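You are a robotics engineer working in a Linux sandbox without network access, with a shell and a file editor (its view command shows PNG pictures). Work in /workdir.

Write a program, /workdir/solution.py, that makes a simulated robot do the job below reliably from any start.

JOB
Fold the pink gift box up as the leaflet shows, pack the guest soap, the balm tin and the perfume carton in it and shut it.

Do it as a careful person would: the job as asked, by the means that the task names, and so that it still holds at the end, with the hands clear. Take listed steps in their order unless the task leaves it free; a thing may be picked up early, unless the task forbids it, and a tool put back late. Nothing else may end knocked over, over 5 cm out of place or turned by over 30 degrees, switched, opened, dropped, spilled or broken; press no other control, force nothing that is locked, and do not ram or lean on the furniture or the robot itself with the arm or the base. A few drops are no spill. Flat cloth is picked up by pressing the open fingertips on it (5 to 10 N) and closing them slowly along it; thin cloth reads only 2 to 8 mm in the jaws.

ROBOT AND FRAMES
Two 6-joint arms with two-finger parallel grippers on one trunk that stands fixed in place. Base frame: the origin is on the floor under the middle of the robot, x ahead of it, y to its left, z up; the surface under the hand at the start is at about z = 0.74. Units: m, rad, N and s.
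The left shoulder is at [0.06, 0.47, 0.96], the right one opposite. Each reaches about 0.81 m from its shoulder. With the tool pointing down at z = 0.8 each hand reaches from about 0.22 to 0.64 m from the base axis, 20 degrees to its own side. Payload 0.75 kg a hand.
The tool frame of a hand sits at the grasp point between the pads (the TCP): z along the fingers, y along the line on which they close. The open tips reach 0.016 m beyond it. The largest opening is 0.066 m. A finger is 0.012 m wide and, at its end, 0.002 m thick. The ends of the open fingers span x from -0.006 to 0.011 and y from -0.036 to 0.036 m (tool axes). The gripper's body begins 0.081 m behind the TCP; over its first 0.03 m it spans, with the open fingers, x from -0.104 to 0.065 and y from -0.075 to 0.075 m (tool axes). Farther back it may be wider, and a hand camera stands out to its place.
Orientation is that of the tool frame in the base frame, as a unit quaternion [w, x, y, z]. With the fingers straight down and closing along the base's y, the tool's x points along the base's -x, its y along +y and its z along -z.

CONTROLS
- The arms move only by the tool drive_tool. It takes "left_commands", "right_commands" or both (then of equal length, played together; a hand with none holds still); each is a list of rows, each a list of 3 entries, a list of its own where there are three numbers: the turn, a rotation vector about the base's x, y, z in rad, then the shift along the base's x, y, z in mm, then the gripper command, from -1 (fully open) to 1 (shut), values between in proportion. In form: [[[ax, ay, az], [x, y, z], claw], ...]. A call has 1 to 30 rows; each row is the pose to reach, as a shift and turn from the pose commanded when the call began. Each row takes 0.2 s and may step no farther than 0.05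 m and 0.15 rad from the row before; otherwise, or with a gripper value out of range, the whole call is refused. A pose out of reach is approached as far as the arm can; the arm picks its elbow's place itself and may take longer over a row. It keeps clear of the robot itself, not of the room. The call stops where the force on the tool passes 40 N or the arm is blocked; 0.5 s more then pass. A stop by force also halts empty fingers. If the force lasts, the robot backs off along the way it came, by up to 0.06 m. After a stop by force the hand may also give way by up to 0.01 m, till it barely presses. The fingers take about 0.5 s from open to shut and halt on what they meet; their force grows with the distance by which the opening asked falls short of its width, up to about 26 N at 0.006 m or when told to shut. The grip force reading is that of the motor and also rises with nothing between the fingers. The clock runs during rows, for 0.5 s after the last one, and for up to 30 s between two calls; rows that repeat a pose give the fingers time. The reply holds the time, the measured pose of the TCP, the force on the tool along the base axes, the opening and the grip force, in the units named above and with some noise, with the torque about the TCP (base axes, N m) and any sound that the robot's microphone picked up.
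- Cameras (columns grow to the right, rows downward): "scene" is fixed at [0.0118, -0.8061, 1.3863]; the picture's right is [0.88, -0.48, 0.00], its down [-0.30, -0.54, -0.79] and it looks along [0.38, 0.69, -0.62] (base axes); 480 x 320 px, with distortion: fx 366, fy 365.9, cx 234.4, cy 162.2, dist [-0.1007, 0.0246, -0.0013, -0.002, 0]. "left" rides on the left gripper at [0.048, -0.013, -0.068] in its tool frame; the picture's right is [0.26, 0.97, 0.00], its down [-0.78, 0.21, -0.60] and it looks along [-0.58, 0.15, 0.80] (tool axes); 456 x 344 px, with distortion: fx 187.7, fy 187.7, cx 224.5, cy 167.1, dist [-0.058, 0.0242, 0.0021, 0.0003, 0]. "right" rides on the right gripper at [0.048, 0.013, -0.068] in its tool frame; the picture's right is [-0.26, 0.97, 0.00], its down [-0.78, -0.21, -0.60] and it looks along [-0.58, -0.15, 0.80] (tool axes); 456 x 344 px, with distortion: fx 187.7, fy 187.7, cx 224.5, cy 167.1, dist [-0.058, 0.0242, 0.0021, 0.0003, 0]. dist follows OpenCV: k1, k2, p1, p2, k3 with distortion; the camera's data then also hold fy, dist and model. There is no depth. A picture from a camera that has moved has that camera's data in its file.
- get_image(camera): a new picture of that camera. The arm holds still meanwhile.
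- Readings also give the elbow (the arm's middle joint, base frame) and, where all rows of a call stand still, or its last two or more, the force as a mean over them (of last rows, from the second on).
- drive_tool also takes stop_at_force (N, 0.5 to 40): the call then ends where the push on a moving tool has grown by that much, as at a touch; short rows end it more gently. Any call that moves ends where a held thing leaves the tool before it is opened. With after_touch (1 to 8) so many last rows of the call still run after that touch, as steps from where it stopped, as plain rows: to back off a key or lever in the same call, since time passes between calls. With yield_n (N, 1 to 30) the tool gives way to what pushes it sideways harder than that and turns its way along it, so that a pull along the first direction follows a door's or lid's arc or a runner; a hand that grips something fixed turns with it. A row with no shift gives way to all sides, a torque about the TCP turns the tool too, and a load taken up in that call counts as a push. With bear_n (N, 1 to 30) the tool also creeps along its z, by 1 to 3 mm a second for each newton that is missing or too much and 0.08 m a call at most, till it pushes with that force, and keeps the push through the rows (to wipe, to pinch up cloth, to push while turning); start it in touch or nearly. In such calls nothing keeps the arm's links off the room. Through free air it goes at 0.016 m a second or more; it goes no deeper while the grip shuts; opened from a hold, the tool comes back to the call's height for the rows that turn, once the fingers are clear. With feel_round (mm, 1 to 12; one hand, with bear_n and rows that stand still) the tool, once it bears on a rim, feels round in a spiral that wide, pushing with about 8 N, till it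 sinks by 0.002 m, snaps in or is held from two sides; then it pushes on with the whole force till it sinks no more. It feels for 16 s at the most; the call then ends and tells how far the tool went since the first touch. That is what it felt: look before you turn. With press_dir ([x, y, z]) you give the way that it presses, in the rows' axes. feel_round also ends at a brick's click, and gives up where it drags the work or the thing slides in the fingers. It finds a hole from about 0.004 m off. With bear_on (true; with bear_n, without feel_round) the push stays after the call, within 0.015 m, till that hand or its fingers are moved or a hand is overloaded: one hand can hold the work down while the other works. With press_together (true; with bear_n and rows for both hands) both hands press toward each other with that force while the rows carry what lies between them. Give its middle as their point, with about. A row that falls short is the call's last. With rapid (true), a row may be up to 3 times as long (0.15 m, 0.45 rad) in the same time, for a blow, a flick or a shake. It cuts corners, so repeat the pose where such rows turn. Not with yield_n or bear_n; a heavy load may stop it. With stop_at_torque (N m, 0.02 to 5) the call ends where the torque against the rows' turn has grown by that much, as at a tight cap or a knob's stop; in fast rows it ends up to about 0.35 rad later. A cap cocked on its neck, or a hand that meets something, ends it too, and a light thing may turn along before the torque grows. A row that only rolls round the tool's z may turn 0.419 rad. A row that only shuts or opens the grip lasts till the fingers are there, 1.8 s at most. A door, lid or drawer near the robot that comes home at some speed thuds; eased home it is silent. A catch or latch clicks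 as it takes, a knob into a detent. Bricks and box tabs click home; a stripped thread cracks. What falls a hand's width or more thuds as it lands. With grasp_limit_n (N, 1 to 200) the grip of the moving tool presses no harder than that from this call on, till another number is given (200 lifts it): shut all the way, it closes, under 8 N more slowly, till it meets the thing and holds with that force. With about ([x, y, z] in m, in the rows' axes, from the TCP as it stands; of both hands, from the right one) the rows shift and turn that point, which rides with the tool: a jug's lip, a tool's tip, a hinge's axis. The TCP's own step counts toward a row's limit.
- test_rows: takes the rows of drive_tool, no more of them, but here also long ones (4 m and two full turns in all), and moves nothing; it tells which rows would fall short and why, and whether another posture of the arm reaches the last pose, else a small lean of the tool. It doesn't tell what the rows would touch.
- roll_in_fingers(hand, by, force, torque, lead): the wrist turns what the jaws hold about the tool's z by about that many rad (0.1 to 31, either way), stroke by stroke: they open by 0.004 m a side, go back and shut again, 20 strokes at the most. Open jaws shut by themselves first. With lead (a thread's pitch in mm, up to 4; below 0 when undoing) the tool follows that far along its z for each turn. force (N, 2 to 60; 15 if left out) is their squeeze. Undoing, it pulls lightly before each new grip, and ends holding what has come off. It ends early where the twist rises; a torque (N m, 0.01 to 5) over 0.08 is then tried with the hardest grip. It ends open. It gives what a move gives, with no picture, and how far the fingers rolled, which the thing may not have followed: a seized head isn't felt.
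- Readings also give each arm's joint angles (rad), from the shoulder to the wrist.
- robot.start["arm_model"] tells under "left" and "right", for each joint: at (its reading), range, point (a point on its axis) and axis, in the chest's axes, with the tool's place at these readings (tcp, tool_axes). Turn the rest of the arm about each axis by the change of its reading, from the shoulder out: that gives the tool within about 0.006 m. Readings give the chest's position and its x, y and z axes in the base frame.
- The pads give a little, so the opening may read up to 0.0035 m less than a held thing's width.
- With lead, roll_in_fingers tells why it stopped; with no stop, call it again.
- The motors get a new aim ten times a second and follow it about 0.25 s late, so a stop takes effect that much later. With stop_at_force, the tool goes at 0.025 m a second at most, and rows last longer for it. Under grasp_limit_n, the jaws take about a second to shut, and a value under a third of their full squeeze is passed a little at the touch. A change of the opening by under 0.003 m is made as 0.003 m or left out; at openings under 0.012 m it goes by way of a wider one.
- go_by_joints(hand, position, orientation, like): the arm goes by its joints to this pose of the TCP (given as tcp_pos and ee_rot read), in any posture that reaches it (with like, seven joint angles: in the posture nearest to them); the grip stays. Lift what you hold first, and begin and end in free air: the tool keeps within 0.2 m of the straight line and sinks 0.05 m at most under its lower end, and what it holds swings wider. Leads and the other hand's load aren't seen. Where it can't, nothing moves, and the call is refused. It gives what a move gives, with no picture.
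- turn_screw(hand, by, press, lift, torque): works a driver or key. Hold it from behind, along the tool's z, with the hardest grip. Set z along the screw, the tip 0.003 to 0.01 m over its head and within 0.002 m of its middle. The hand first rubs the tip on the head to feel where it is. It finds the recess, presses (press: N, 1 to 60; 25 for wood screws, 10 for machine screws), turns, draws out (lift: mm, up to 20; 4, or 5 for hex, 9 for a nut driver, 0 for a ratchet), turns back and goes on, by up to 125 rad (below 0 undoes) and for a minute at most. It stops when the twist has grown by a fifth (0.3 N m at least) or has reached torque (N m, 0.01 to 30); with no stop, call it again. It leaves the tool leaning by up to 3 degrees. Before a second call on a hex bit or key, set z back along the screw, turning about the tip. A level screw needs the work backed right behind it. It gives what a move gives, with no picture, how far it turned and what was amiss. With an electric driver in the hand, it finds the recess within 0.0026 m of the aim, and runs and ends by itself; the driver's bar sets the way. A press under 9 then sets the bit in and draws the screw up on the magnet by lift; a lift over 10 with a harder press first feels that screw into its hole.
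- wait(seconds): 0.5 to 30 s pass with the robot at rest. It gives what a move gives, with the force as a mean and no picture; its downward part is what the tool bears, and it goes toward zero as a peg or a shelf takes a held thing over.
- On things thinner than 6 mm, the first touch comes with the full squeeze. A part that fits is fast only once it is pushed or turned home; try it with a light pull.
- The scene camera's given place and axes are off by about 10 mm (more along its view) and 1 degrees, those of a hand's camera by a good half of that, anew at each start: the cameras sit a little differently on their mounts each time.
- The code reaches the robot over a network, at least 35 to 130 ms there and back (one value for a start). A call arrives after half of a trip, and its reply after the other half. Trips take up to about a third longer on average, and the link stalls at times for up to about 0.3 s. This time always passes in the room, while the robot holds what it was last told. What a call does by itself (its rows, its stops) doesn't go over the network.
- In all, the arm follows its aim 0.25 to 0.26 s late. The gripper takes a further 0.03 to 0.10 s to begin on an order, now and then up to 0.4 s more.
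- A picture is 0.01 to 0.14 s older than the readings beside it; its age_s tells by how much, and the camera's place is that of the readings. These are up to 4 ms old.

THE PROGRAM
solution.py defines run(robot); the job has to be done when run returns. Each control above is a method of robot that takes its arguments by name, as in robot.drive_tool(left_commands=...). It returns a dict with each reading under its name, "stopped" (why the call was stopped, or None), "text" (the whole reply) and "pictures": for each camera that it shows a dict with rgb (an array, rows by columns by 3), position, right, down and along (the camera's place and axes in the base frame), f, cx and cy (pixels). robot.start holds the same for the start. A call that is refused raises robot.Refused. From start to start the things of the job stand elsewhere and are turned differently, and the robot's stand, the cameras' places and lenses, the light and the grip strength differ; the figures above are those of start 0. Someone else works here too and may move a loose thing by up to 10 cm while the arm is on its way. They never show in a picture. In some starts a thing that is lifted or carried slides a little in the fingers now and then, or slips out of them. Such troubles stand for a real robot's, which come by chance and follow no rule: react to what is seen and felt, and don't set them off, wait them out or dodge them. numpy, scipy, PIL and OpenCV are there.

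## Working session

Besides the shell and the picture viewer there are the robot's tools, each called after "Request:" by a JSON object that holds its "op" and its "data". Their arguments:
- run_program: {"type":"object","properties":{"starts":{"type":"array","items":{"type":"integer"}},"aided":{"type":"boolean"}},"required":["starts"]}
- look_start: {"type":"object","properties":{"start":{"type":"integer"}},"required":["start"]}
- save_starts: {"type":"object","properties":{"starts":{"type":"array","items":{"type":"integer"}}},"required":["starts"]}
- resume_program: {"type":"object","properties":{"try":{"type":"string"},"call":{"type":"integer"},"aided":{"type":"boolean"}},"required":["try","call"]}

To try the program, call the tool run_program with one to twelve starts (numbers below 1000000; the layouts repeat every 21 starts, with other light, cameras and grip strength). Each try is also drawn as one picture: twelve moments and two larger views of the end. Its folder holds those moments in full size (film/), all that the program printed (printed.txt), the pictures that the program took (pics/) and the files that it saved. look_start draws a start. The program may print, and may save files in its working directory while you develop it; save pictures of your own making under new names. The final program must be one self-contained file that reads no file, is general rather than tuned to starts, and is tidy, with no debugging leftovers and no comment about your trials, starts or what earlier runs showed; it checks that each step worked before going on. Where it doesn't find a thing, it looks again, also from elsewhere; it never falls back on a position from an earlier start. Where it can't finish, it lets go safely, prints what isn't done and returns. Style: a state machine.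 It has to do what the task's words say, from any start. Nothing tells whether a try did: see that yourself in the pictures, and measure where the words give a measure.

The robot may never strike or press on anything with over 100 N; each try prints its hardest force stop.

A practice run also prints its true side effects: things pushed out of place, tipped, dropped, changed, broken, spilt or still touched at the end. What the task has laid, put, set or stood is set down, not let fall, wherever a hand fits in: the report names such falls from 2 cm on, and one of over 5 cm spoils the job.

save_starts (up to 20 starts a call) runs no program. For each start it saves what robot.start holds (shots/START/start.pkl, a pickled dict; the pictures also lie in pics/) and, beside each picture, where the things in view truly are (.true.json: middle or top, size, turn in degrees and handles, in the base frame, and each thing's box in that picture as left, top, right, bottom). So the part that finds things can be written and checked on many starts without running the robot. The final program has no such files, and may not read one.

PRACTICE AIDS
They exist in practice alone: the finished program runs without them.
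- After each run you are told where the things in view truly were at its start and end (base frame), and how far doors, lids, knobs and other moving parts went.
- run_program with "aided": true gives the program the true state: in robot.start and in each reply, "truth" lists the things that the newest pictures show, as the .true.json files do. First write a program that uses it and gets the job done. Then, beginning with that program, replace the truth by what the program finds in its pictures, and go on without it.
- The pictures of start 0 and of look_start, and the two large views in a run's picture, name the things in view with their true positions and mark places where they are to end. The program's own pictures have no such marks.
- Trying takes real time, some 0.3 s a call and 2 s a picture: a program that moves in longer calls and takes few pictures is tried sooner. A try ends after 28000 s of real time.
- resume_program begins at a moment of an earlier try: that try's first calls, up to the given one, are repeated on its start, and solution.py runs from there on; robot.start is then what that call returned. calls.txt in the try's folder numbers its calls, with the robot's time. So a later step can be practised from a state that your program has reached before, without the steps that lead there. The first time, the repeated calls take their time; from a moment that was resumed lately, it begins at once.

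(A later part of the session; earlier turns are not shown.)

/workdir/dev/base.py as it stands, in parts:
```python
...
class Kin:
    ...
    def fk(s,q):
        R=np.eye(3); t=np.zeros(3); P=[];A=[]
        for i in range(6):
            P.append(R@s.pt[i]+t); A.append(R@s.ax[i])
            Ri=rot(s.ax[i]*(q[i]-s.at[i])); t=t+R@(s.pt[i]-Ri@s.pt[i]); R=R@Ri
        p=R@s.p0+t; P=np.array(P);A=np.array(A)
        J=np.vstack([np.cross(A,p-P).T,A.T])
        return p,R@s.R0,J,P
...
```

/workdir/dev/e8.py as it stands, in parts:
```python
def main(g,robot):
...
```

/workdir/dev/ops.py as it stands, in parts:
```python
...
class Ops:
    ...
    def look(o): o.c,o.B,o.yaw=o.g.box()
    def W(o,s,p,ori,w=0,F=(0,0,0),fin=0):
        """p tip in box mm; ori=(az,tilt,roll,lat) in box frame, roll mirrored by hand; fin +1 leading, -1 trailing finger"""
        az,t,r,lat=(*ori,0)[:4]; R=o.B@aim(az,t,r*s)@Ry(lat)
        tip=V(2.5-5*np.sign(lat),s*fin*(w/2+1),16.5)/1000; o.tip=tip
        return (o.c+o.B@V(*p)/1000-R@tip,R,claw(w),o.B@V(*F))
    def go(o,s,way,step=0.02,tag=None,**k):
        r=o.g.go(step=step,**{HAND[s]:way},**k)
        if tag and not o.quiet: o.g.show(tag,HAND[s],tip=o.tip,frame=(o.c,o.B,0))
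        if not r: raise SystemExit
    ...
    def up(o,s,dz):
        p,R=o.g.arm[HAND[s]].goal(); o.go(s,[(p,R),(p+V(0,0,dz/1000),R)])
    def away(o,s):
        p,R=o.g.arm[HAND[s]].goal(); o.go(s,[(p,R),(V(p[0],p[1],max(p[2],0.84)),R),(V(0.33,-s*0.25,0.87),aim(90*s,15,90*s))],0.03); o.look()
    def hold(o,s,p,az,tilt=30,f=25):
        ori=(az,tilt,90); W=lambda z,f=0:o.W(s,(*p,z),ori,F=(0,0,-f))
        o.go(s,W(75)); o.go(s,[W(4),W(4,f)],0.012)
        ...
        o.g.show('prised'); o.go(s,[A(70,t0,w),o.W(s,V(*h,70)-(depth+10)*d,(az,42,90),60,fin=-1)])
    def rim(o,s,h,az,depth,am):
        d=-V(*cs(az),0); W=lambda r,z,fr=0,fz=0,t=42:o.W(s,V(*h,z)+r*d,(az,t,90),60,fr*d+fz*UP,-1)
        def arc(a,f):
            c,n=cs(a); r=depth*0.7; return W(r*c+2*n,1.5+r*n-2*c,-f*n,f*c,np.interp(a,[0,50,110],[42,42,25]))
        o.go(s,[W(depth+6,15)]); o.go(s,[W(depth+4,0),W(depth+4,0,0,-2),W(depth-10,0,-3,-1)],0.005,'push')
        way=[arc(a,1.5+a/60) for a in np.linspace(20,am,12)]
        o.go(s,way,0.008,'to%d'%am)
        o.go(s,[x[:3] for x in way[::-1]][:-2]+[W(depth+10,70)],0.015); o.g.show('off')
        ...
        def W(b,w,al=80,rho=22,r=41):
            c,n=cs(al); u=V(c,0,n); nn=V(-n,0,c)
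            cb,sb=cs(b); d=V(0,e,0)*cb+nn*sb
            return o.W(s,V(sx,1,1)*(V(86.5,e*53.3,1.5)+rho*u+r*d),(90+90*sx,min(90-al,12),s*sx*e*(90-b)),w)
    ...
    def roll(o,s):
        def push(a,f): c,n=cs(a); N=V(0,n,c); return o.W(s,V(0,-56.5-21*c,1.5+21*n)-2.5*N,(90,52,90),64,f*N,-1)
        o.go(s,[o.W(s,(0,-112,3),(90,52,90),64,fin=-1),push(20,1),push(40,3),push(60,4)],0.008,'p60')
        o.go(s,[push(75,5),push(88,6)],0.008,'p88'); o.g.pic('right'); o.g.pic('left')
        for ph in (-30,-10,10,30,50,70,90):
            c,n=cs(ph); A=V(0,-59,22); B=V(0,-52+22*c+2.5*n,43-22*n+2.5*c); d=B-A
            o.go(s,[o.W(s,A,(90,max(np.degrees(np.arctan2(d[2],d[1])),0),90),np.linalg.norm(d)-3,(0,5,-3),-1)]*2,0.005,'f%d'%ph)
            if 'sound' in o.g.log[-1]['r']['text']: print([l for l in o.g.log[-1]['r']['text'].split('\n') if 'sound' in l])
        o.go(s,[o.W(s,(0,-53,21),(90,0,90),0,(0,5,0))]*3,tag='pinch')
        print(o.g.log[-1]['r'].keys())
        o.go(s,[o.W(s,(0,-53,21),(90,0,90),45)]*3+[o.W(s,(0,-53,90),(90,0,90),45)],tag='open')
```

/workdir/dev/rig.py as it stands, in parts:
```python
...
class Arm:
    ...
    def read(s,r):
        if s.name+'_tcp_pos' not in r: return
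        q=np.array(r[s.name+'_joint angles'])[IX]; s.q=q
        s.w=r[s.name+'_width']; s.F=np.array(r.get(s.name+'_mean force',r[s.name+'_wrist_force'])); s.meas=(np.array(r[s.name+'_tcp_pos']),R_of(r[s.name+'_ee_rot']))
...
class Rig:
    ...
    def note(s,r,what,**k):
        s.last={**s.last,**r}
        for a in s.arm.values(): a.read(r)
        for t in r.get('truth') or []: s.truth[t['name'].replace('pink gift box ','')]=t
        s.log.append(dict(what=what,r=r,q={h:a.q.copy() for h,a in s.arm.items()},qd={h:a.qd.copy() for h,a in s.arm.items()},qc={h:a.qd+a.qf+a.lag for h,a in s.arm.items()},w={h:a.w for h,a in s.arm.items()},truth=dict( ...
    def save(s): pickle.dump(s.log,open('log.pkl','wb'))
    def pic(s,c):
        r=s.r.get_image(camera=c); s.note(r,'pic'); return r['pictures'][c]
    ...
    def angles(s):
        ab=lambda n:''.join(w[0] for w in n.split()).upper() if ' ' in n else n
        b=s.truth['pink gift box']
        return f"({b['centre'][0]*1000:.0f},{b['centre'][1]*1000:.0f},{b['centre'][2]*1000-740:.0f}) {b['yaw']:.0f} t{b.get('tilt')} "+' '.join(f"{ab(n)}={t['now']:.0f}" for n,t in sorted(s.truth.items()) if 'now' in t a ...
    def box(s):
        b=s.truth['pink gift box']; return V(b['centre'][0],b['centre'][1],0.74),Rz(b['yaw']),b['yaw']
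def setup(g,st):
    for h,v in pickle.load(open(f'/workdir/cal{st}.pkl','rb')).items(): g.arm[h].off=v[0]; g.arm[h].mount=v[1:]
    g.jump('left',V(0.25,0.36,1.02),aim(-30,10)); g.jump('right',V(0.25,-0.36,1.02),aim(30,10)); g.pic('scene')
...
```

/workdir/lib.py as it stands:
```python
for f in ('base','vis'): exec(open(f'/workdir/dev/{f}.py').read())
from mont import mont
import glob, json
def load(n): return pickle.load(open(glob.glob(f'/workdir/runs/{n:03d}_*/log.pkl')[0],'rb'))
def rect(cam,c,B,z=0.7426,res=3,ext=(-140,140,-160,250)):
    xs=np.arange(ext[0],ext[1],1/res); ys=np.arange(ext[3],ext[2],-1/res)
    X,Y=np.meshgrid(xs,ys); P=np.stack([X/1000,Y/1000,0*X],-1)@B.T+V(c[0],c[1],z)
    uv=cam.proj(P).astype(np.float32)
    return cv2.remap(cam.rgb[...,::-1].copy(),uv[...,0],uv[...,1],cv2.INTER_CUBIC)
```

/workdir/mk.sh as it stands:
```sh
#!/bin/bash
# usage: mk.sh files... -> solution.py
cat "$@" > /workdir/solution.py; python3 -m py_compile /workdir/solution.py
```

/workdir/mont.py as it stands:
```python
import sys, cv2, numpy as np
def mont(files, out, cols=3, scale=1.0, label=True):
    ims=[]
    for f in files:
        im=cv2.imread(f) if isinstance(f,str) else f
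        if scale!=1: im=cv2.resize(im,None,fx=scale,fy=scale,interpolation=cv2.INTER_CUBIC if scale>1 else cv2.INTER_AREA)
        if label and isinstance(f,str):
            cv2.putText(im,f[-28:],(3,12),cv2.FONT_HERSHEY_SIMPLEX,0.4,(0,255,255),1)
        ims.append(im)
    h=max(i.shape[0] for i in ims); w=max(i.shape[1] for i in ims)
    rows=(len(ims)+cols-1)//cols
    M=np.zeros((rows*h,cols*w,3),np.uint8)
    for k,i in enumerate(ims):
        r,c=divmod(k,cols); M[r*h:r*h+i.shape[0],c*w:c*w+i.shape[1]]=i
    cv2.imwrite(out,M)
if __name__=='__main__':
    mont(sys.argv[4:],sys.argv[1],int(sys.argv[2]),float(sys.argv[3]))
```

Request:
{"op": "run_program", "data": {"starts": [7], "aided": true}}

```text
start 7: the program ran to its end; ended at 279 s after 113 calls; force stops 0; side effects: gb box is still touched; picture: runs/022_start7/film.png
truly, at the start (base frame, m): pink gift box middle [0.358, -0.003, 0.741], turned -103.0 degrees; guest soap middle [0.497, 0.285, 0.749], turned 79.0 degrees; pink gift box inside top [0.36, -0.003, 0.743], turned -103.0 degrees; balm tin middle [0.397, 0.256, 0.749], turned 164.0 degrees; perfume carton middle [0.477, -0.241, 0.75], turned -8.0 degrees; pink gift box right side middle [0.335, -0.108, 0.741], turned to 0.0 degrees (shut 90.0, open 0.0); pink gift box right back ear middle [0.41, -0.124, 0.741], turned to 0.0 degrees (shut 90.0, open 0.0); pink gift box right front ear middle [0.258, -0.09, 0.741], turned to -0.0 degrees (shut 90.0, open 0.0); pink gift box back wall middle [0.434, -0.02, 0.741], turned to -0.0 degrees (shut 90.0, open 0.0); pink gift box front wall middle [0.283, 0.014, 0.741], turned to -0.0 degrees (shut 90.0, open 0.0); pink gift box wall top middle [0.26, 0.019, 0.741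], turned to -0.0 degrees (shut 90.0, open 0.0); pink gift box right lid wing middle [0.485, -0.13, 0.741], turned to 0.0 degrees (shut 90.0, open 0.0); pink gift box inner wall middle [0.237, 0.024, 0.741], turned to 0.0 degrees (shut 90.0, open 0.0); pink gift box lid middle [0.504, -0.035, 0.741], turned to -0.0 degrees (shut 90.0, open 0.0); pink gift box left side middle [0.382, 0.102, 0.741], turned to 0.0 degrees (shut 90.0, open 0.0); pink gift box left back ear middle [0.456, 0.085, 0.741], turned to 0.0 degrees (shut 90.0, open 0.0)
truly, at the end (base frame, m): pink gift box middle [0.376, -0.033, 0.741], turned 0.0 degrees; guest soap middle [0.497, 0.285, 0.749], turned 79.0 degrees; pink gift box inside top [0.376, -0.031, 0.743], turned 0.0 degrees; perfume carton middle [0.477, -0.241, 0.75], turned -8.0 degrees; pink gift box back wall middle [0.376, 0.045, 0.742], turned to 0.1 degrees (shut 90.0, open 0.0); pink gift box inner wall middle [0.376, -0.133, 0.794], turned to 1.3 degrees (shut 90.0, open 0.0); pink gift box left back ear middle [0.302, 0.023, 0.77], turned to 82.3 degrees (shut 90.0, open 0.0); pink gift box wall top middle [0.376, -0.118, 0.776], turned to 1.0 degrees (shut 90.0, open 0.0); pink gift box right back ear middle [0.45, 0.024, 0.77], turned to 82.1 degrees (shut 90.0, open 0.0); pink gift box front wall middle [0.376, -0.103, 0.757], turned to 49.8 degrees (shut 90.0, open 0.0); pink gift box lid middle [0.376, 0.117, 0.742], turned to -0.0 degrees (shut 90.0, open 0.0); pink gift box right front ear middle [0.449, -0.091, 0.771], turned to 78.1 degrees (shut 90.0, open 0.0); pink gift box left front ear middle [0.304, -0.091, 0.77], turned to 77.9 degrees (shut 90.0, open 0.0); pink gift box left side middle [0.281, -0.033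, 0.76], turned to 65.6 degrees (shut 90.0, open 0.0); pink gift box right side middle [0.471, -0.033, 0.76], turned to 64.1 degrees (shut 90.0, open 0.0); pink gift box left lid wing middle [0.279, 0.119, 0.742], turned to 0.0 degrees (shut 90.0, open 0.0)
truly, parts that move: pink gift box right side turns from 90 (shut) to 0 (open) degrees: 0 at the start, 0 to 137.2 on the way, 64.1 at the end; pink gift box right back ear turns from 90 (shut) to 0 (open) degrees: 0 at the start, -4.4 to 157.7 on the way, 82.1 at the end; pink gift box right front ear turns from 90 (shut) to 0 (open) degrees: -0 at the start, -4.4 to 149.2 on the way, 78.1 at the end; pink gift box back wall turns from 90 (shut) to 0 (open) degrees: -0 at the start, -0 to 0.2 on the way, 0.1 at the end; pink gift box front wall turns from 90 (shut) to 0 (open) degrees: -0 at the start, -0.1 to 92.5 on the way, 49.8 at the end; pink gift box wall top turns from 90 (shut) to 0 (open) degrees: -0 at the start, -9.7 to 18.4 on the way, 1 at the end; pink gift box right lid wing turns from 90 (shut) to 0 (open) degrees: 0 at the start, 0 to 0 on the way, 0 at the end; pink gift box inner wall turns from 90 (shut) to 0 (open) degrees: 0 at the start, -8.6 to 14.4 on the way, 1.3 at the end
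-1.0 3.1] F[-2.5 -5.4 13.8] w60.5 | (376,-34,1) 0 t0 FW=73 IW=2 LBE=82 LFE=82 LS=69 RBE=82 RFE=82 RS=67 WT=6
c4      r tip[2.1 -76.0 12.5] err[2.1 -5.2 -5.8] F[-3.9 -3.8 3.2] w61.5 | (376,-34,1) 0 t0 FW=39 IW=1 LBE=82 LFE=78 LS=69 RBE=82 RFE=78 RS=67 WT=5
off     r tip[0.7 -124.3 30.4] err[0.7 0.7 0.4] F[0.9 -0.2 2.4] w61.2 | (375,-34,1) 0 t0 FW=36 IW=1 LBE=82 LFE=77 LS=69 RBE=82 RFE=78 RS=67 WT=5
p60     r tip[-0.1 -67.9 16.1] err[-0.1 1.2 -2.4] F[2.9 -1.8 -10.4] w65.0 | (375,-34,2) 0 t0 FW=56 IW=1 LBE=82 LFE=77 LS=69 RBE=82 RFE=78 RS=67 WT=5
p88     r tip[-0.8 -61.1 18.0] err[-0.8 -1.3 -4.4] F[-3.1 -11.9 2.9] w65.0 | (375,-34,1) 0 t0 FW=82 IW=1 LBE=82 LFE=86 LS=68 RBE=82 RFE=86 RS=66 WT=5
f-30    r tip[0.3 -57.5 24.4] err[0.3 1.5 2.4] F[0.6 -5.8 10.2] w40.3 | (376,-33,1) 0 t0 FW=90 IW=-9 LBE=82 LFE=90 LS=66 RBE=82 RFE=90 RS=64 WT=-10
f-10    r tip[-0.4 -59.9 19.3] err[-0.4 -0.9 -2.7] F[0.6 -6.9 -4.3] w35.5 | (376,-33,1) 0 t0 FW=84 IW=-3 LBE=82 LFE=87 LS=66 RBE=82 RFE=87 RS=64 WT=-3
f10     r tip[-0.2 -59.3 19.1] err[-0.2 -0.3 -2.9] F[2.0 -4.4 -5.8] w33.3 | (376,-33,1) 0 t0 FW=86 LBE=82 LFE=88 LS=66 RBE=82 RFE=88 RS=64
f30     r tip[-0.6 -58.9 20.2] err[-0.6 0.1 -1.8] F[-3.6 -9.7 2.5] w28.0 | (376,-33,1) 0 t0 FW=89 IW=-2 LBE=82 LFE=89 LS=66 RBE=82 RFE=89 RS=64 WT=-2
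f50     r tip[-1.0 -58.1 19.8] err[-1.0 0.9 -2.2] F[-3.5 -10.7 3.5] w21.7 | (376,-33,1) 0 t0 FW=90 IW=-2 LBE=82 LFE=90 LS=66 RBE=82 RFE=90 RS=64 WT=-2
f70     r tip[-1.6 -57.9 19.3] err[-1.6 1.1 -2.7] F[-5.1 -11.7 2.1] w14.7 | (376,-33,1) 0 t0 FW=91 IW=-2 LBE=82 LFE=92 LS=66 RBE=82 RFE=92 RS=64 WT=-2
f90     r tip[-1.1 -58.3 19.7] err[-1.1 0.7 -2.3] F[-5.5 -12.5 2.2] w6.7 | (376,-33,1) 0 t0 FW=92 IW=-2 LBE=82 LFE=94 LS=66 RBE=82 RFE=94 RS=64 WT=-2
pinch   r tip[-0.7 -55.6 20.0] err[-0.7 -2.6 -1.0] F[-8.3 -17.3 4.8] w2.0 | (376,-33,1) 0 t0 FW=92 IW=-1 LBE=82 LFE=95 LS=66 RBE=82 RFE=95 RS=64 WT=-2
dict_keys(['stopped', 'text', 'clock', 'left_tcp_pos', 'left_ee_rot', 'left_wrist_force', 'left_mean force', 'left_torque', 'left_width', 'left_finger_force', 'left_joint angles', 'left_elbow', 'right_tcp_pos', 'right_ee_rot', 'right_wrist_force', 'right_mean force', 'right_torque', 'right_width', 'right_finger_force', 'right_joint angles', 'right_elbow', "right joints allow a turn about the tool's z of", 'chest position', 'chest axes', 'truth', 'pictures'])
open    r tip[1.6 -54.2 89.4] err[1.6 -1.2 -0.6] F[0.6 0.7 -5.2] w44.7 | (376,-33,1) 0 t0 FW=52 IW=1 LBE=82 LFE=79 LS=66 RBE=82 RFE=79 RS=64 WT=1
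```

```bash
cd /workdir && head -22 runs/022_start7/printed.txt | cut -c1-175 | sed 's/[LR]BE=[0-9-]* //g'; ls runs/022_start7/pics; python3 mont.py view/a.png 2 1.3 runs/022_start7/pics/*_{right,left}.png
```

```text
drag    | (343,4,2) -95 t0 
prised  | (345,9,2) -95 t0 RS=12
off     | (345,9,1) -95 t0 RS=70
off     | (345,9,1) -95 t0 RFE=77 RS=70
off     | (345,9,1) -95 t0 RFE=77 RS=70
prised  | (343,40,2) -95 t0 LS=9 RFE=77 RS=70
off     | (343,40,1) -95 t0 LFE=-4 LS=72 RFE=77 RS=70
off     | (343,40,1) -95 t0 LFE=77 LS=72 RFE=77 RS=70
off     | (343,40,1) -95 t0 LFE=77 LS=72 RFE=77 RS=70
pinch   l tip[-90.2 20.4 22.9] err[3.1 0.4 0.5] F[-5.5 -5.9 2.4] w2.0 | (344,41,1) -95 t0 LFE=77 LS=83 RFE=77 RS=70
carry   l tip[-94.3 20.7 23.5] err[-1.0 0.7 1.1] F[-4.4 9.9 7.1] w2.0 | (374,-38,1) 0 t0 LFE=77 LS=84 RFE=77 RS=70
carried | (374,-38,2) 0 t0 LFE=77 LS=72 RFE=77 RS=70
shut    r tip[-0.9 -101.4 2.4] err[-0.9 -2.9 -0.6] F[-6.9 -8.2 24.8] w43.0 | (374,-39,2) 0 t0 LFE=77 LS=72 RFE=77 RS=70
lift    r tip[-0.6 -100.8 2.6] err[-0.6 -2.3 -0.4] F[-6.1 -7.8 25.3] w42.5 | (374,-39,2) 0 t0 IW=13 LFE=77 LS=72 RFE=77 RS=70 WT=10
shut    r tip[-1.8 -92.5 2.6] err[-1.8 -2.0 -0.4] F[-8.4 -9.3 26.6] w52.0 | (375,-36,2) 0 t0 LFE=77 LS=72 RFE=77 RS=70
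lift    r tip[-2.3 -91.7 2.3] err[-2.3 -1.2 -0.7] F[-8.1 -10.1 25.6] w50.3 | (375,-36,2) 0 t0 IW=14 LFE=77 LS=72 RFE=77 RS=70 WT=18
prised  | (375,-34,2) 0 t0 IW=1 LFE=77 LS=72 RFE=77 RS=70 WT=5
push    r tip[4.9 -131.6 1.6] err[4.9 -1.1 1.6] F[-3.7 -8.2 7.7] w61.2 | (376,-34,1) 0 t0 FW=4 IW=2 LFE=77 LS=72 RFE=77 RS=70 WT=6
c1      r tip[2.1 -94.1 59.9] err[2.1 -1.3 0.6] F[1.0 -3.8 -5.2] w61.5 | (376,-34,1) 0 t0 FW=52 IW=6 LFE=77 LS=72 RFE=77 RS=70 WT=12
c2      r tip[1.5 -72.6 55.9] err[1.5 -1.1 -1.0] F[-4.0 -7.3 4.0] w61.5 | (376,-34,1) 0 t0 FW=73 IW=4 LFE=82 LS=70 RFE=82 RS=68 WT=9
c3      r tip[1.2 -72.1 46.7] err[1.2 -1.0 3.1] F[-2.5 -5.4 13.8] w60.5 | (376,-34,1) 0 t0 FW=73 IW=2 LFE=82 LS=69 RFE=82 RS=67 WT=6
c4      r tip[2.1 -76.0 12.5] err[2.1 -5.2 -5.8] F[-3.9 -3.8 3.2] w61.5 | (376,-34,1) 0 t0 FW=39 IW=1 LFE=78 LS=69 RFE=78 RS=67 WT=5
000_left.json
000_left.png
000_right.json
000_right.png
000_scene.json
000_scene.png
003_scene.json
003_scene.png
132_right.json
132_right.png
133_left.json
133_left.png
143_right.json
143_right.png
144_left.json
144_left.png
```

View /workdir/view/a.png

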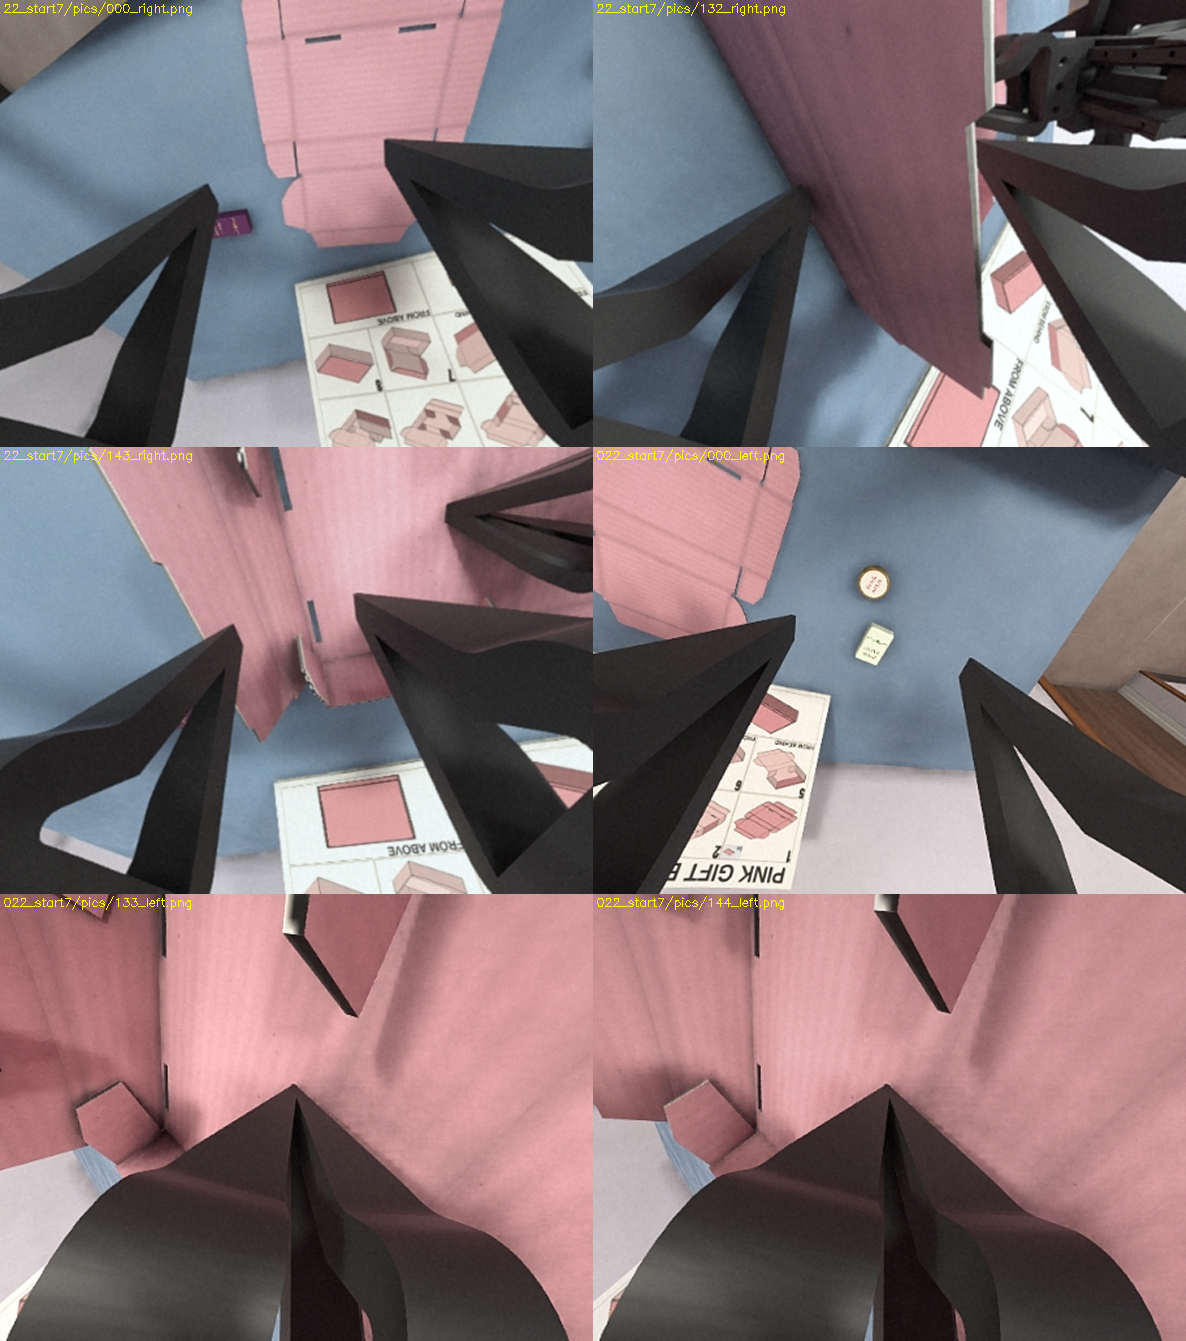

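```bash
cd /workdir
cat >> dev/rig.py <<'E'
def resume(robot,name):
    L=pickle.load(open(f'/workdir/runs/{name}/log.pkl','rb')); st=robot.start
    l=[x for x in L if x['r'].get('clock')==st['clock']][-1]; g=Rig.__new__(Rig); g.r=robot; g.last=st; g.log=[L[0]]; g.truth=l['truth']
    g.arm={h:Arm(h,L[0]['r']) for h in('left','right')}
    for h,a in g.arm.items():
        v=pickle.load(open(f"/workdir/cal{name.split('start')[1]}.pkl",'rb'))[h]; a.off=v[0]; a.mount=v[1:]; a.read(st); a.qd=l['qd'][h]; a.cmd=a.kin.fk(l['qc'][h])[:2]; a.lag=l['qc'][h]-a.qd; a.g=float(np.clip(1-2*a.w/0.066,-1,1))
    return g
E
cat > dev/main.py <<'E'
def run(robot):
    g=resume(robot,FROM) if 'FROM' in globals() and type(robot).__name__!='Fake' else Rig(robot)
    if 'FROM' in globals() and type(robot).__name__=='Fake': setup(g,7); robot.put(0.376,-0.035,0); g.pic('scene'); o=Ops(g); o.away(1); o.away(-1)
    try: main(g,robot)
    finally: g.save()
E
sed -n 78,88p runs/022_start7/calls.txt | cut -c1-150; python3 - <<'E'
from lib import *
L=load(22)
for i,l in enumerate(L):
    if 78<i<92: print(i,l['r'].get('clock'),l['r']['left_tcp_pos'],l['r']['right_tcp_pos'])
E
```

```text
78 222.3 s drive_tool
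79 224.0 s drive_tool
80 226.9 s drive_tool
81 228.0 s drive_tool
82 230.6 s drive_tool
83 231.8 s drive_tool
84 234.2 s drive_tool
85 236.0 s drive_tool
86 238.2 s drive_tool
87 240.0 s drive_tool
88 242.6 s drive_tool
79 224.0 [0.3282, 0.2467, 0.8735] [0.3758, -0.1586, 0.7568]
80 226.9 [0.3282, 0.2467, 0.8735] [0.3771, -0.1503, 0.7644]
81 228.0 [0.3282, 0.2467, 0.8735] [0.376, -0.1571, 0.7588]
82 230.6 [0.3282, 0.2467, 0.8735] [0.3779, -0.1604, 0.7785]
83 231.8 [0.3282, 0.2467, 0.8735] [0.3782, -0.1529, 0.7739]
84 234.2 [0.3282, 0.2467, 0.8735] [0.3757, -0.1542, 0.7569]
85 236.0 [0.3282, 0.2467, 0.8735] [0.3758, -0.1512, 0.7568]
86 238.2 [0.3282, 0.2467, 0.8735] [0.3774, -0.1405, 0.7668]
87 240.0 [0.3282, 0.2467, 0.8735] [0.376, -0.1496, 0.7591]
88 242.6 [0.3282, 0.2467, 0.8735] [0.3784, -0.1535, 0.7783]
89 245.2 [0.3282, 0.2467, 0.8735] [0.3733, -0.176, 0.8375]
90 248.3 [0.3747, 0.0157, 0.8273] [0.3731, -0.1758, 0.8375]
91 251.5 [0.3741, 0.0168, 0.7548] [0.3731, -0.1758, 0.8375]
```

```bash
cd /workdir && python3 - <<'E'
s=open('/workdir/dev/ops.py').read()
s=s.replace("def rim(o,s,h,az,depth,am):","def rim(o,s,h,az,depth,am,w=60,te=25):").replace("(az,t,90),60,fr*d","(az,t,90),w,fr*d").replace("[42,42,25]","[42,42,te]")
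s=s.replace("        print(o.g.log[-1]['r'].keys())\n","").replace("; o.g.pic('right'); o.g.pic('left')","")
s=s.replace("            if 'sound' in o.g.log[-1]['r']['text']: print([l for l in o.g.log[-1]['r']['text'].split('\\n') if 'sound' in l])\n","")
open('/workdir/dev/ops.py','w').write(s)
s=open('/workdir/dev/rig.py').read()
s=s.replace("        for a in s.arm.values(): a.read(r)\n","        for a in s.arm.values(): a.read(r)\n        for x in r:\n            if 'sound' in x or 'heard' in x: print('  SOUND',x,r[x])\n")
s=s.replace("if 'now' in t and abs(t['now'])>=1)","if 'now' in t and s.changed(n,round(t['now'])))")
s=s.replace("    def box(s):","    seen={}\n    def changed(s,n,v):\n        c=s.seen.get(n,0)!=v; s.seen[n]=v; return c\n    def box(s):")
open('/workdir/dev/rig.py','w').write(s)
E
cat > dev/e9.py <<'E'
FROM='022_start7'
def main(g,robot):
    o=Ops(g)
    o.go(1,o.W(1,(0,-160,40),(90,42,90),0))
    o.hold(-1,(0,-68),-90,40); o.rim(1,(0,-97.8),90,44.7,125,w=0,te=42); o.up(-1,70); o.look()
    o.hold(-1,(0,40),-90,40); o.roll(1)
    g.pic('right'); g.pic('left')
E
./mk.sh dev/base.py dev/rig.py dev/ops.py dev/e9.py dev/main.py; python3 dry.py 2>&1 | grep -v '|' | cut -c1-150
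```

```text
(no output)
```

```bash
cd /workdir && cat > dev/e9.py <<'E'
FROM='022_start7'
def main(g,robot):
    o=Ops(g)
    o.go(1,o.W(1,(0,-160,20),(90,42,90),50,fin=-1))
    o.hold(-1,(0,-68),-90,40); o.rim(1,(0,-97.8),90,44.7,50,w=50,te=42); o.rim(1,(0,-97.8),90,44.7,125,w=0,te=42); o.up(-1,70); o.look()
    o.hold(-1,(0,40),-90,40); o.roll(1)
    g.pic('right'); g.pic('left')
E
./mk.sh dev/base.py dev/rig.py dev/ops.py dev/e9.py dev/main.py; python3 dry.py 2>&1 | grep -v '|' | cut -c1-150
```

```text
(no output)
```

Request:
{"op": "resume_program", "data": {"try": "022_start7", "call": 89, "aided": true}}

```text
start 7: the program ran to its end; ended at 299 s after 27 calls; force stops 0; side effects: gb box is still touched; picture: runs/023_start7/film.png
truly, at the start (base frame, m): pink gift box middle [0.358, -0.003, 0.741], turned -103.0 degrees; guest soap middle [0.497, 0.285, 0.749], turned 79.0 degrees; pink gift box inside top [0.36, -0.003, 0.743], turned -103.0 degrees; balm tin middle [0.397, 0.256, 0.749], turned 164.0 degrees; perfume carton middle [0.477, -0.241, 0.75], turned -8.0 degrees; pink gift box right side middle [0.335, -0.108, 0.741], turned to 0.0 degrees (shut 90.0, open 0.0); pink gift box right back ear middle [0.41, -0.124, 0.741], turned to 0.0 degrees (shut 90.0, open 0.0); pink gift box right front ear middle [0.258, -0.09, 0.741], turned to -0.0 degrees (shut 90.0, open 0.0); pink gift box back wall middle [0.434, -0.02, 0.741], turned to -0.0 degrees (shut 90.0, open 0.0); pink gift box front wall middle [0.283, 0.014, 0.741], turned to -0.0 degrees (shut 90.0, open 0.0); pink gift box wall top middle [0.26, 0.019, 0.741], turned to -0.0 degrees (shut 90.0, open 0.0); pink gift box right lid wing middle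 [0.485, -0.13, 0.741], turned to 0.0 degrees (shut 90.0, open 0.0); pink gift box inner wall middle [0.237, 0.024, 0.741], turned to 0.0 degrees (shut 90.0, open 0.0); pink gift box lid middle [0.504, -0.035, 0.741], turned to -0.0 degrees (shut 90.0, open 0.0); pink gift box left side middle [0.382, 0.102, 0.741], turned to 0.0 degrees (shut 90.0, open 0.0); pink gift box left back ear middle [0.456, 0.085, 0.741], turned to 0.0 degrees (shut 90.0, open 0.0)
truly, at the end (base frame, m): pink gift box middle [0.376, -0.032, 0.741], turned 0.0 degrees; guest soap middle [0.497, 0.285, 0.749], turned 79.0 degrees; pink gift box inside top [0.376, -0.031, 0.743], turned 0.0 degrees; perfume carton middle [0.477, -0.241, 0.75], turned -8.0 degrees; pink gift box back wall middle [0.375, 0.045, 0.742], turned to 0.4 degrees (shut 90.0, open 0.0); pink gift box inner wall middle [0.376, -0.119, 0.793], turned to 0.1 degrees (shut 90.0, open 0.0); pink gift box left back ear middle [0.305, 0.024, 0.768], turned to 82.3 degrees (shut 90.0, open 0.0); pink gift box right back ear middle [0.447, 0.024, 0.768], turned to 82.1 degrees (shut 90.0, open 0.0); pink gift box wall top middle [0.376, -0.122, 0.77], turned to 59.3 degrees (shut 90.0, open 0.0); pink gift box front wall middle [0.376, -0.106, 0.754], turned to 36.6 degrees (shut 90.0, open 0.0); pink gift box right front ear middle [0.446, -0.09, 0.769], turned to 80.2 degrees (shut 90.0, open 0.0); pink gift box lid middle [0.375, 0.117, 0.742], turned to -0.1 degrees (shut 90.0, open 0.0); pink gift box left side middle [0.283, -0.033, 0.761], turned to 72.4 degrees (shut 90.0, open 0.0); pink gift box right side middle [0.469, -0.032, 0.761], turned to 70.2 degrees (shut 90.0, open 0.0); pink gift box left front ear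 middle [0.307, -0.091, 0.769], turned to 78.3 degrees (shut 90.0, open 0.0); pink gift box right lid wing middle [0.472, 0.12, 0.742], turned to 0.0 degrees (shut 90.0, open 0.0)
truly, parts that move: pink gift box right side turns from 90 (shut) to 0 (open) degrees: 0 at the start, 0 to 137.2 on the way, 70.2 at the end; pink gift box right back ear turns from 90 (shut) to 0 (open) degrees: 0 at the start, -4.4 to 157.7 on the way, 82.1 at the end; pink gift box right front ear turns from 90 (shut) to 0 (open) degrees: -0 at the start, -4.4 to 149.2 on the way, 80.2 at the end; pink gift box back wall turns from 90 (shut) to 0 (open) degrees: -0 at the start, -0 to 2.9 on the way, 0.4 at the end; pink gift box front wall turns from 90 (shut) to 0 (open) degrees: -0 at the start, -0.1 to 70.9 on the way, 36.6 at the end; pink gift box wall top turns from 90 (shut) to 0 (open) degrees: -0 at the start, -0 to 118 on the way, 59.3 at the end; pink gift box right lid wing turns from 90 (shut) to 0 (open) degrees: 0 at the start, 0 to 0 on the way, 0 at the end; pink gift box inner wall turns from 90 (shut) to 0 (open) degrees: 0 at the start, -0.1 to 14.4 on the way, 0.1 at the end
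push    r tip[6.8 -138.0 1.2] err[6.8 -5.5 1.2] F[-4.4 -10.9 9.0] w50.3 | (375,-34,2) 0 t0 IW=4 LBE=82 LFE=77 LS=72 RBE=82 RFE=77 RS=70 WT=8
to50    r tip[5.8 -123.1 23.2] err[5.8 -3.7 -1.0] F[2.3 -3.5 -8.9] w50.5 | (375,-34,2) 0 t0 IW=12 WT=34
off     | (375,-33,2) 0 t0 IW=-0 WT=12
push    r tip[5.4 -141.0 0.9] err[5.4 -8.5 0.9] F[-10.5 -19.5 15.3] w0.0 | (375,-33,2) 0 t0 
to125   r tip[1.7 -80.7 28.8] err[1.7 0.8 0.6] F[-2.5 -5.9 5.4] w0.0 | (375,-33,2) 0 t0 IW=10 WT=118
off     | (375,-33,2) 0 t0 IW=2 WT=59
p60     r tip[6.4 -74.6 15.9] err[6.4 -5.4 -2.5] F[2.6 -4.2 -9.5] w65.5 | (376,-33,2) 1 t1 BW=1 FW=38 IW=1
p88     r tip[5.5 -64.3 20.0] err[5.5 -4.5 -2.4] F[-1.6 -12.3 1.4] w65.3 | (376,-33,1) 1 t0 FW=69 LFE=81 LS=71 RFE=81 RS=68
f-30    r tip[5.9 -70.7 14.8] err[5.9 -11.7 -7.2] F[1.5 -11.5 4.0] w45.2 | (376,-32,1) 1 t0 FW=39 IW=6 LFE=82 RFE=83 RS=70 WT=97
f-10    r tip[6.0 -67.8 17.7] err[6.0 -8.8 -4.3] F[0.3 -11.0 -4.7] w44.5 | (376,-32,1) 1 t0 FW=46 IW=7 LFE=99 LS=72 RFE=100 WT=100
f10     r tip[5.8 -63.7 20.2] err[5.8 -4.7 -1.8] F[3.2 -7.2 -6.5] w44.2 | (376,-32,1) 1 t0 FW=55 LFE=111 LS=75 RFE=113 RS=73 WT=99
f30     r tip[5.6 -58.5 21.7] err[5.6 0.5 -0.3] F[-1.9 -8.7 1.5] w44.2 | (376,-32,1) 1 t0 FW=64 LFE=127 LS=80 RFE=129 RS=80 WT=100
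f50     r tip[4.9 -54.8 23.8] err[4.9 4.2 1.8] F[0.9 -5.1 1.1] w43.5 | (376,-32,2) 1 t1 FW=69 LFE=136 LS=85 RFE=138 RS=85
f70     r tip[4.5 -52.2 25.0] err[4.5 6.8 3.0] F[1.4 -5.7 0.2] w43.0 | (376,-32,4) 0 t2 BW=2 FW=71 IW=9 LFE=139 LS=87 RFE=141 RS=87 WT=98
f90     r tip[3.8 -49.3 25.2] err[3.8 9.7 3.2] F[2.5 -4.1 0.6] w42.8 | (376,-33,4) 0 t3 BW=3 RFE=142
pinch   r tip[3.8 -45.3 25.3] err[3.8 7.7 4.3] F[-0.1 -6.1 0.4] w42.8 | (376,-33,4) 0 t3 LS=88
open    r tip[3.8 -55.2 88.7] err[3.8 -2.2 -1.3] F[1.5 1.5 -4.7] w45.0 | (376,-32,1) 0 t0 BW=0 FW=37 IW=0 LFE=78 LS=72 RFE=80 RS=70 WT=59
```

```bash
cd /workdir && ls && wc -l dev/*.py *.py
```

```text
__pycache__
ba.py
cal13.pkl
cal4.pkl
cal7.pkl
dev
dry.py
fing.py
hid.py
lay.py
lib.py
mk.sh
mont.py
outline.py
pics
runs
shots
solution.py
start0
t.py
view
views.pkl
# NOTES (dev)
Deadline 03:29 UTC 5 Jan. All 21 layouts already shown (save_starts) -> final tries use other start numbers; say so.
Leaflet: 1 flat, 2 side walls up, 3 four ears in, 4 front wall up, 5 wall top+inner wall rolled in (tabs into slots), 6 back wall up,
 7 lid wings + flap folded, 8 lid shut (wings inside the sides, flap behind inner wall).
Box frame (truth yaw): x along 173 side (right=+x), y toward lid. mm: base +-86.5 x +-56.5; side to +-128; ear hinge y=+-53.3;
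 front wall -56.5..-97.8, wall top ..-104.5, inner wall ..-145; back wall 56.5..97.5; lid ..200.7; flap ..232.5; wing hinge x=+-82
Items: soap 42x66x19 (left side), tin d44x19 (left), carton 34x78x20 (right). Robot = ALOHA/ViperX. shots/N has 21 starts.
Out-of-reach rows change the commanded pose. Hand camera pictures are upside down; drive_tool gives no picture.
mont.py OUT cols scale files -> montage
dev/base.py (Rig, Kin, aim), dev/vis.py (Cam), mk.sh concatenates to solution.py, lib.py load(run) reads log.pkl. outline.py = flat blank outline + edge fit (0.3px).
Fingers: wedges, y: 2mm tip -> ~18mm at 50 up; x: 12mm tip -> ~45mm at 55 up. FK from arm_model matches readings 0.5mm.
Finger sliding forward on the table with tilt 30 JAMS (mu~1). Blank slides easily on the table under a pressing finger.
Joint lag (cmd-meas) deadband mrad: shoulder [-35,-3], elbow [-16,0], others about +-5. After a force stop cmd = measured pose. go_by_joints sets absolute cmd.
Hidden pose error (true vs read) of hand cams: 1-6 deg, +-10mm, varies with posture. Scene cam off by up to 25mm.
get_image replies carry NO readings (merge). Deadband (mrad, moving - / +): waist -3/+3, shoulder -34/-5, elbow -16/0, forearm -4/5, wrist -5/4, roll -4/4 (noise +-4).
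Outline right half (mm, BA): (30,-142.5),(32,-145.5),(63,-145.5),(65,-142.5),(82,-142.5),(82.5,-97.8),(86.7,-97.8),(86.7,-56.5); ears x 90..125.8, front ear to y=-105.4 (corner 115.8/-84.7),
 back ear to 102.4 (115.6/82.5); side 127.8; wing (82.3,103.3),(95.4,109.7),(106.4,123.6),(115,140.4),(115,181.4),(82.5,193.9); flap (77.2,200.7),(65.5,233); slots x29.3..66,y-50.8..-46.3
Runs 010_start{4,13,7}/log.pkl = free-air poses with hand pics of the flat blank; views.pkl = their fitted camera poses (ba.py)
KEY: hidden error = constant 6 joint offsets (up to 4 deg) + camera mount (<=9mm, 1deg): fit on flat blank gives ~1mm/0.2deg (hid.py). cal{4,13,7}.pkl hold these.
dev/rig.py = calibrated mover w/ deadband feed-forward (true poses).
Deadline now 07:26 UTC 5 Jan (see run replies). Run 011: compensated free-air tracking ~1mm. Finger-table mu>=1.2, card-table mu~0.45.
Arm stiffness: radial 3-4 N/mm, vertical ~1, tangential (waist) 0.2 -> use force feed-forward dq=K^-1 J^T F. Side wall lifted by edge friction to 8deg then slipped (push too weak/sideways).
   40 dev/base.py
   95 dev/base0.py
   10 dev/e1.py
   15 dev/e2.py
   23 dev/e3.py
   11 dev/e4.py
   22 dev/e5.py
   28 dev/e6.py
   29 dev/e7.py
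   13 dev/e8.py
    7 dev/e9.py
    5 dev/main.py
   85 dev/ops.py
  106 dev/rig.py
   17 dev/vis.py
   39 ba.py
   21 dry.py
   62 fing.py
   31 hid.py
   18 lay.py
    9 lib.py
   17 mont.py
   65 outline.py
  243 solution.py
   13 t.py
 1024 total
```

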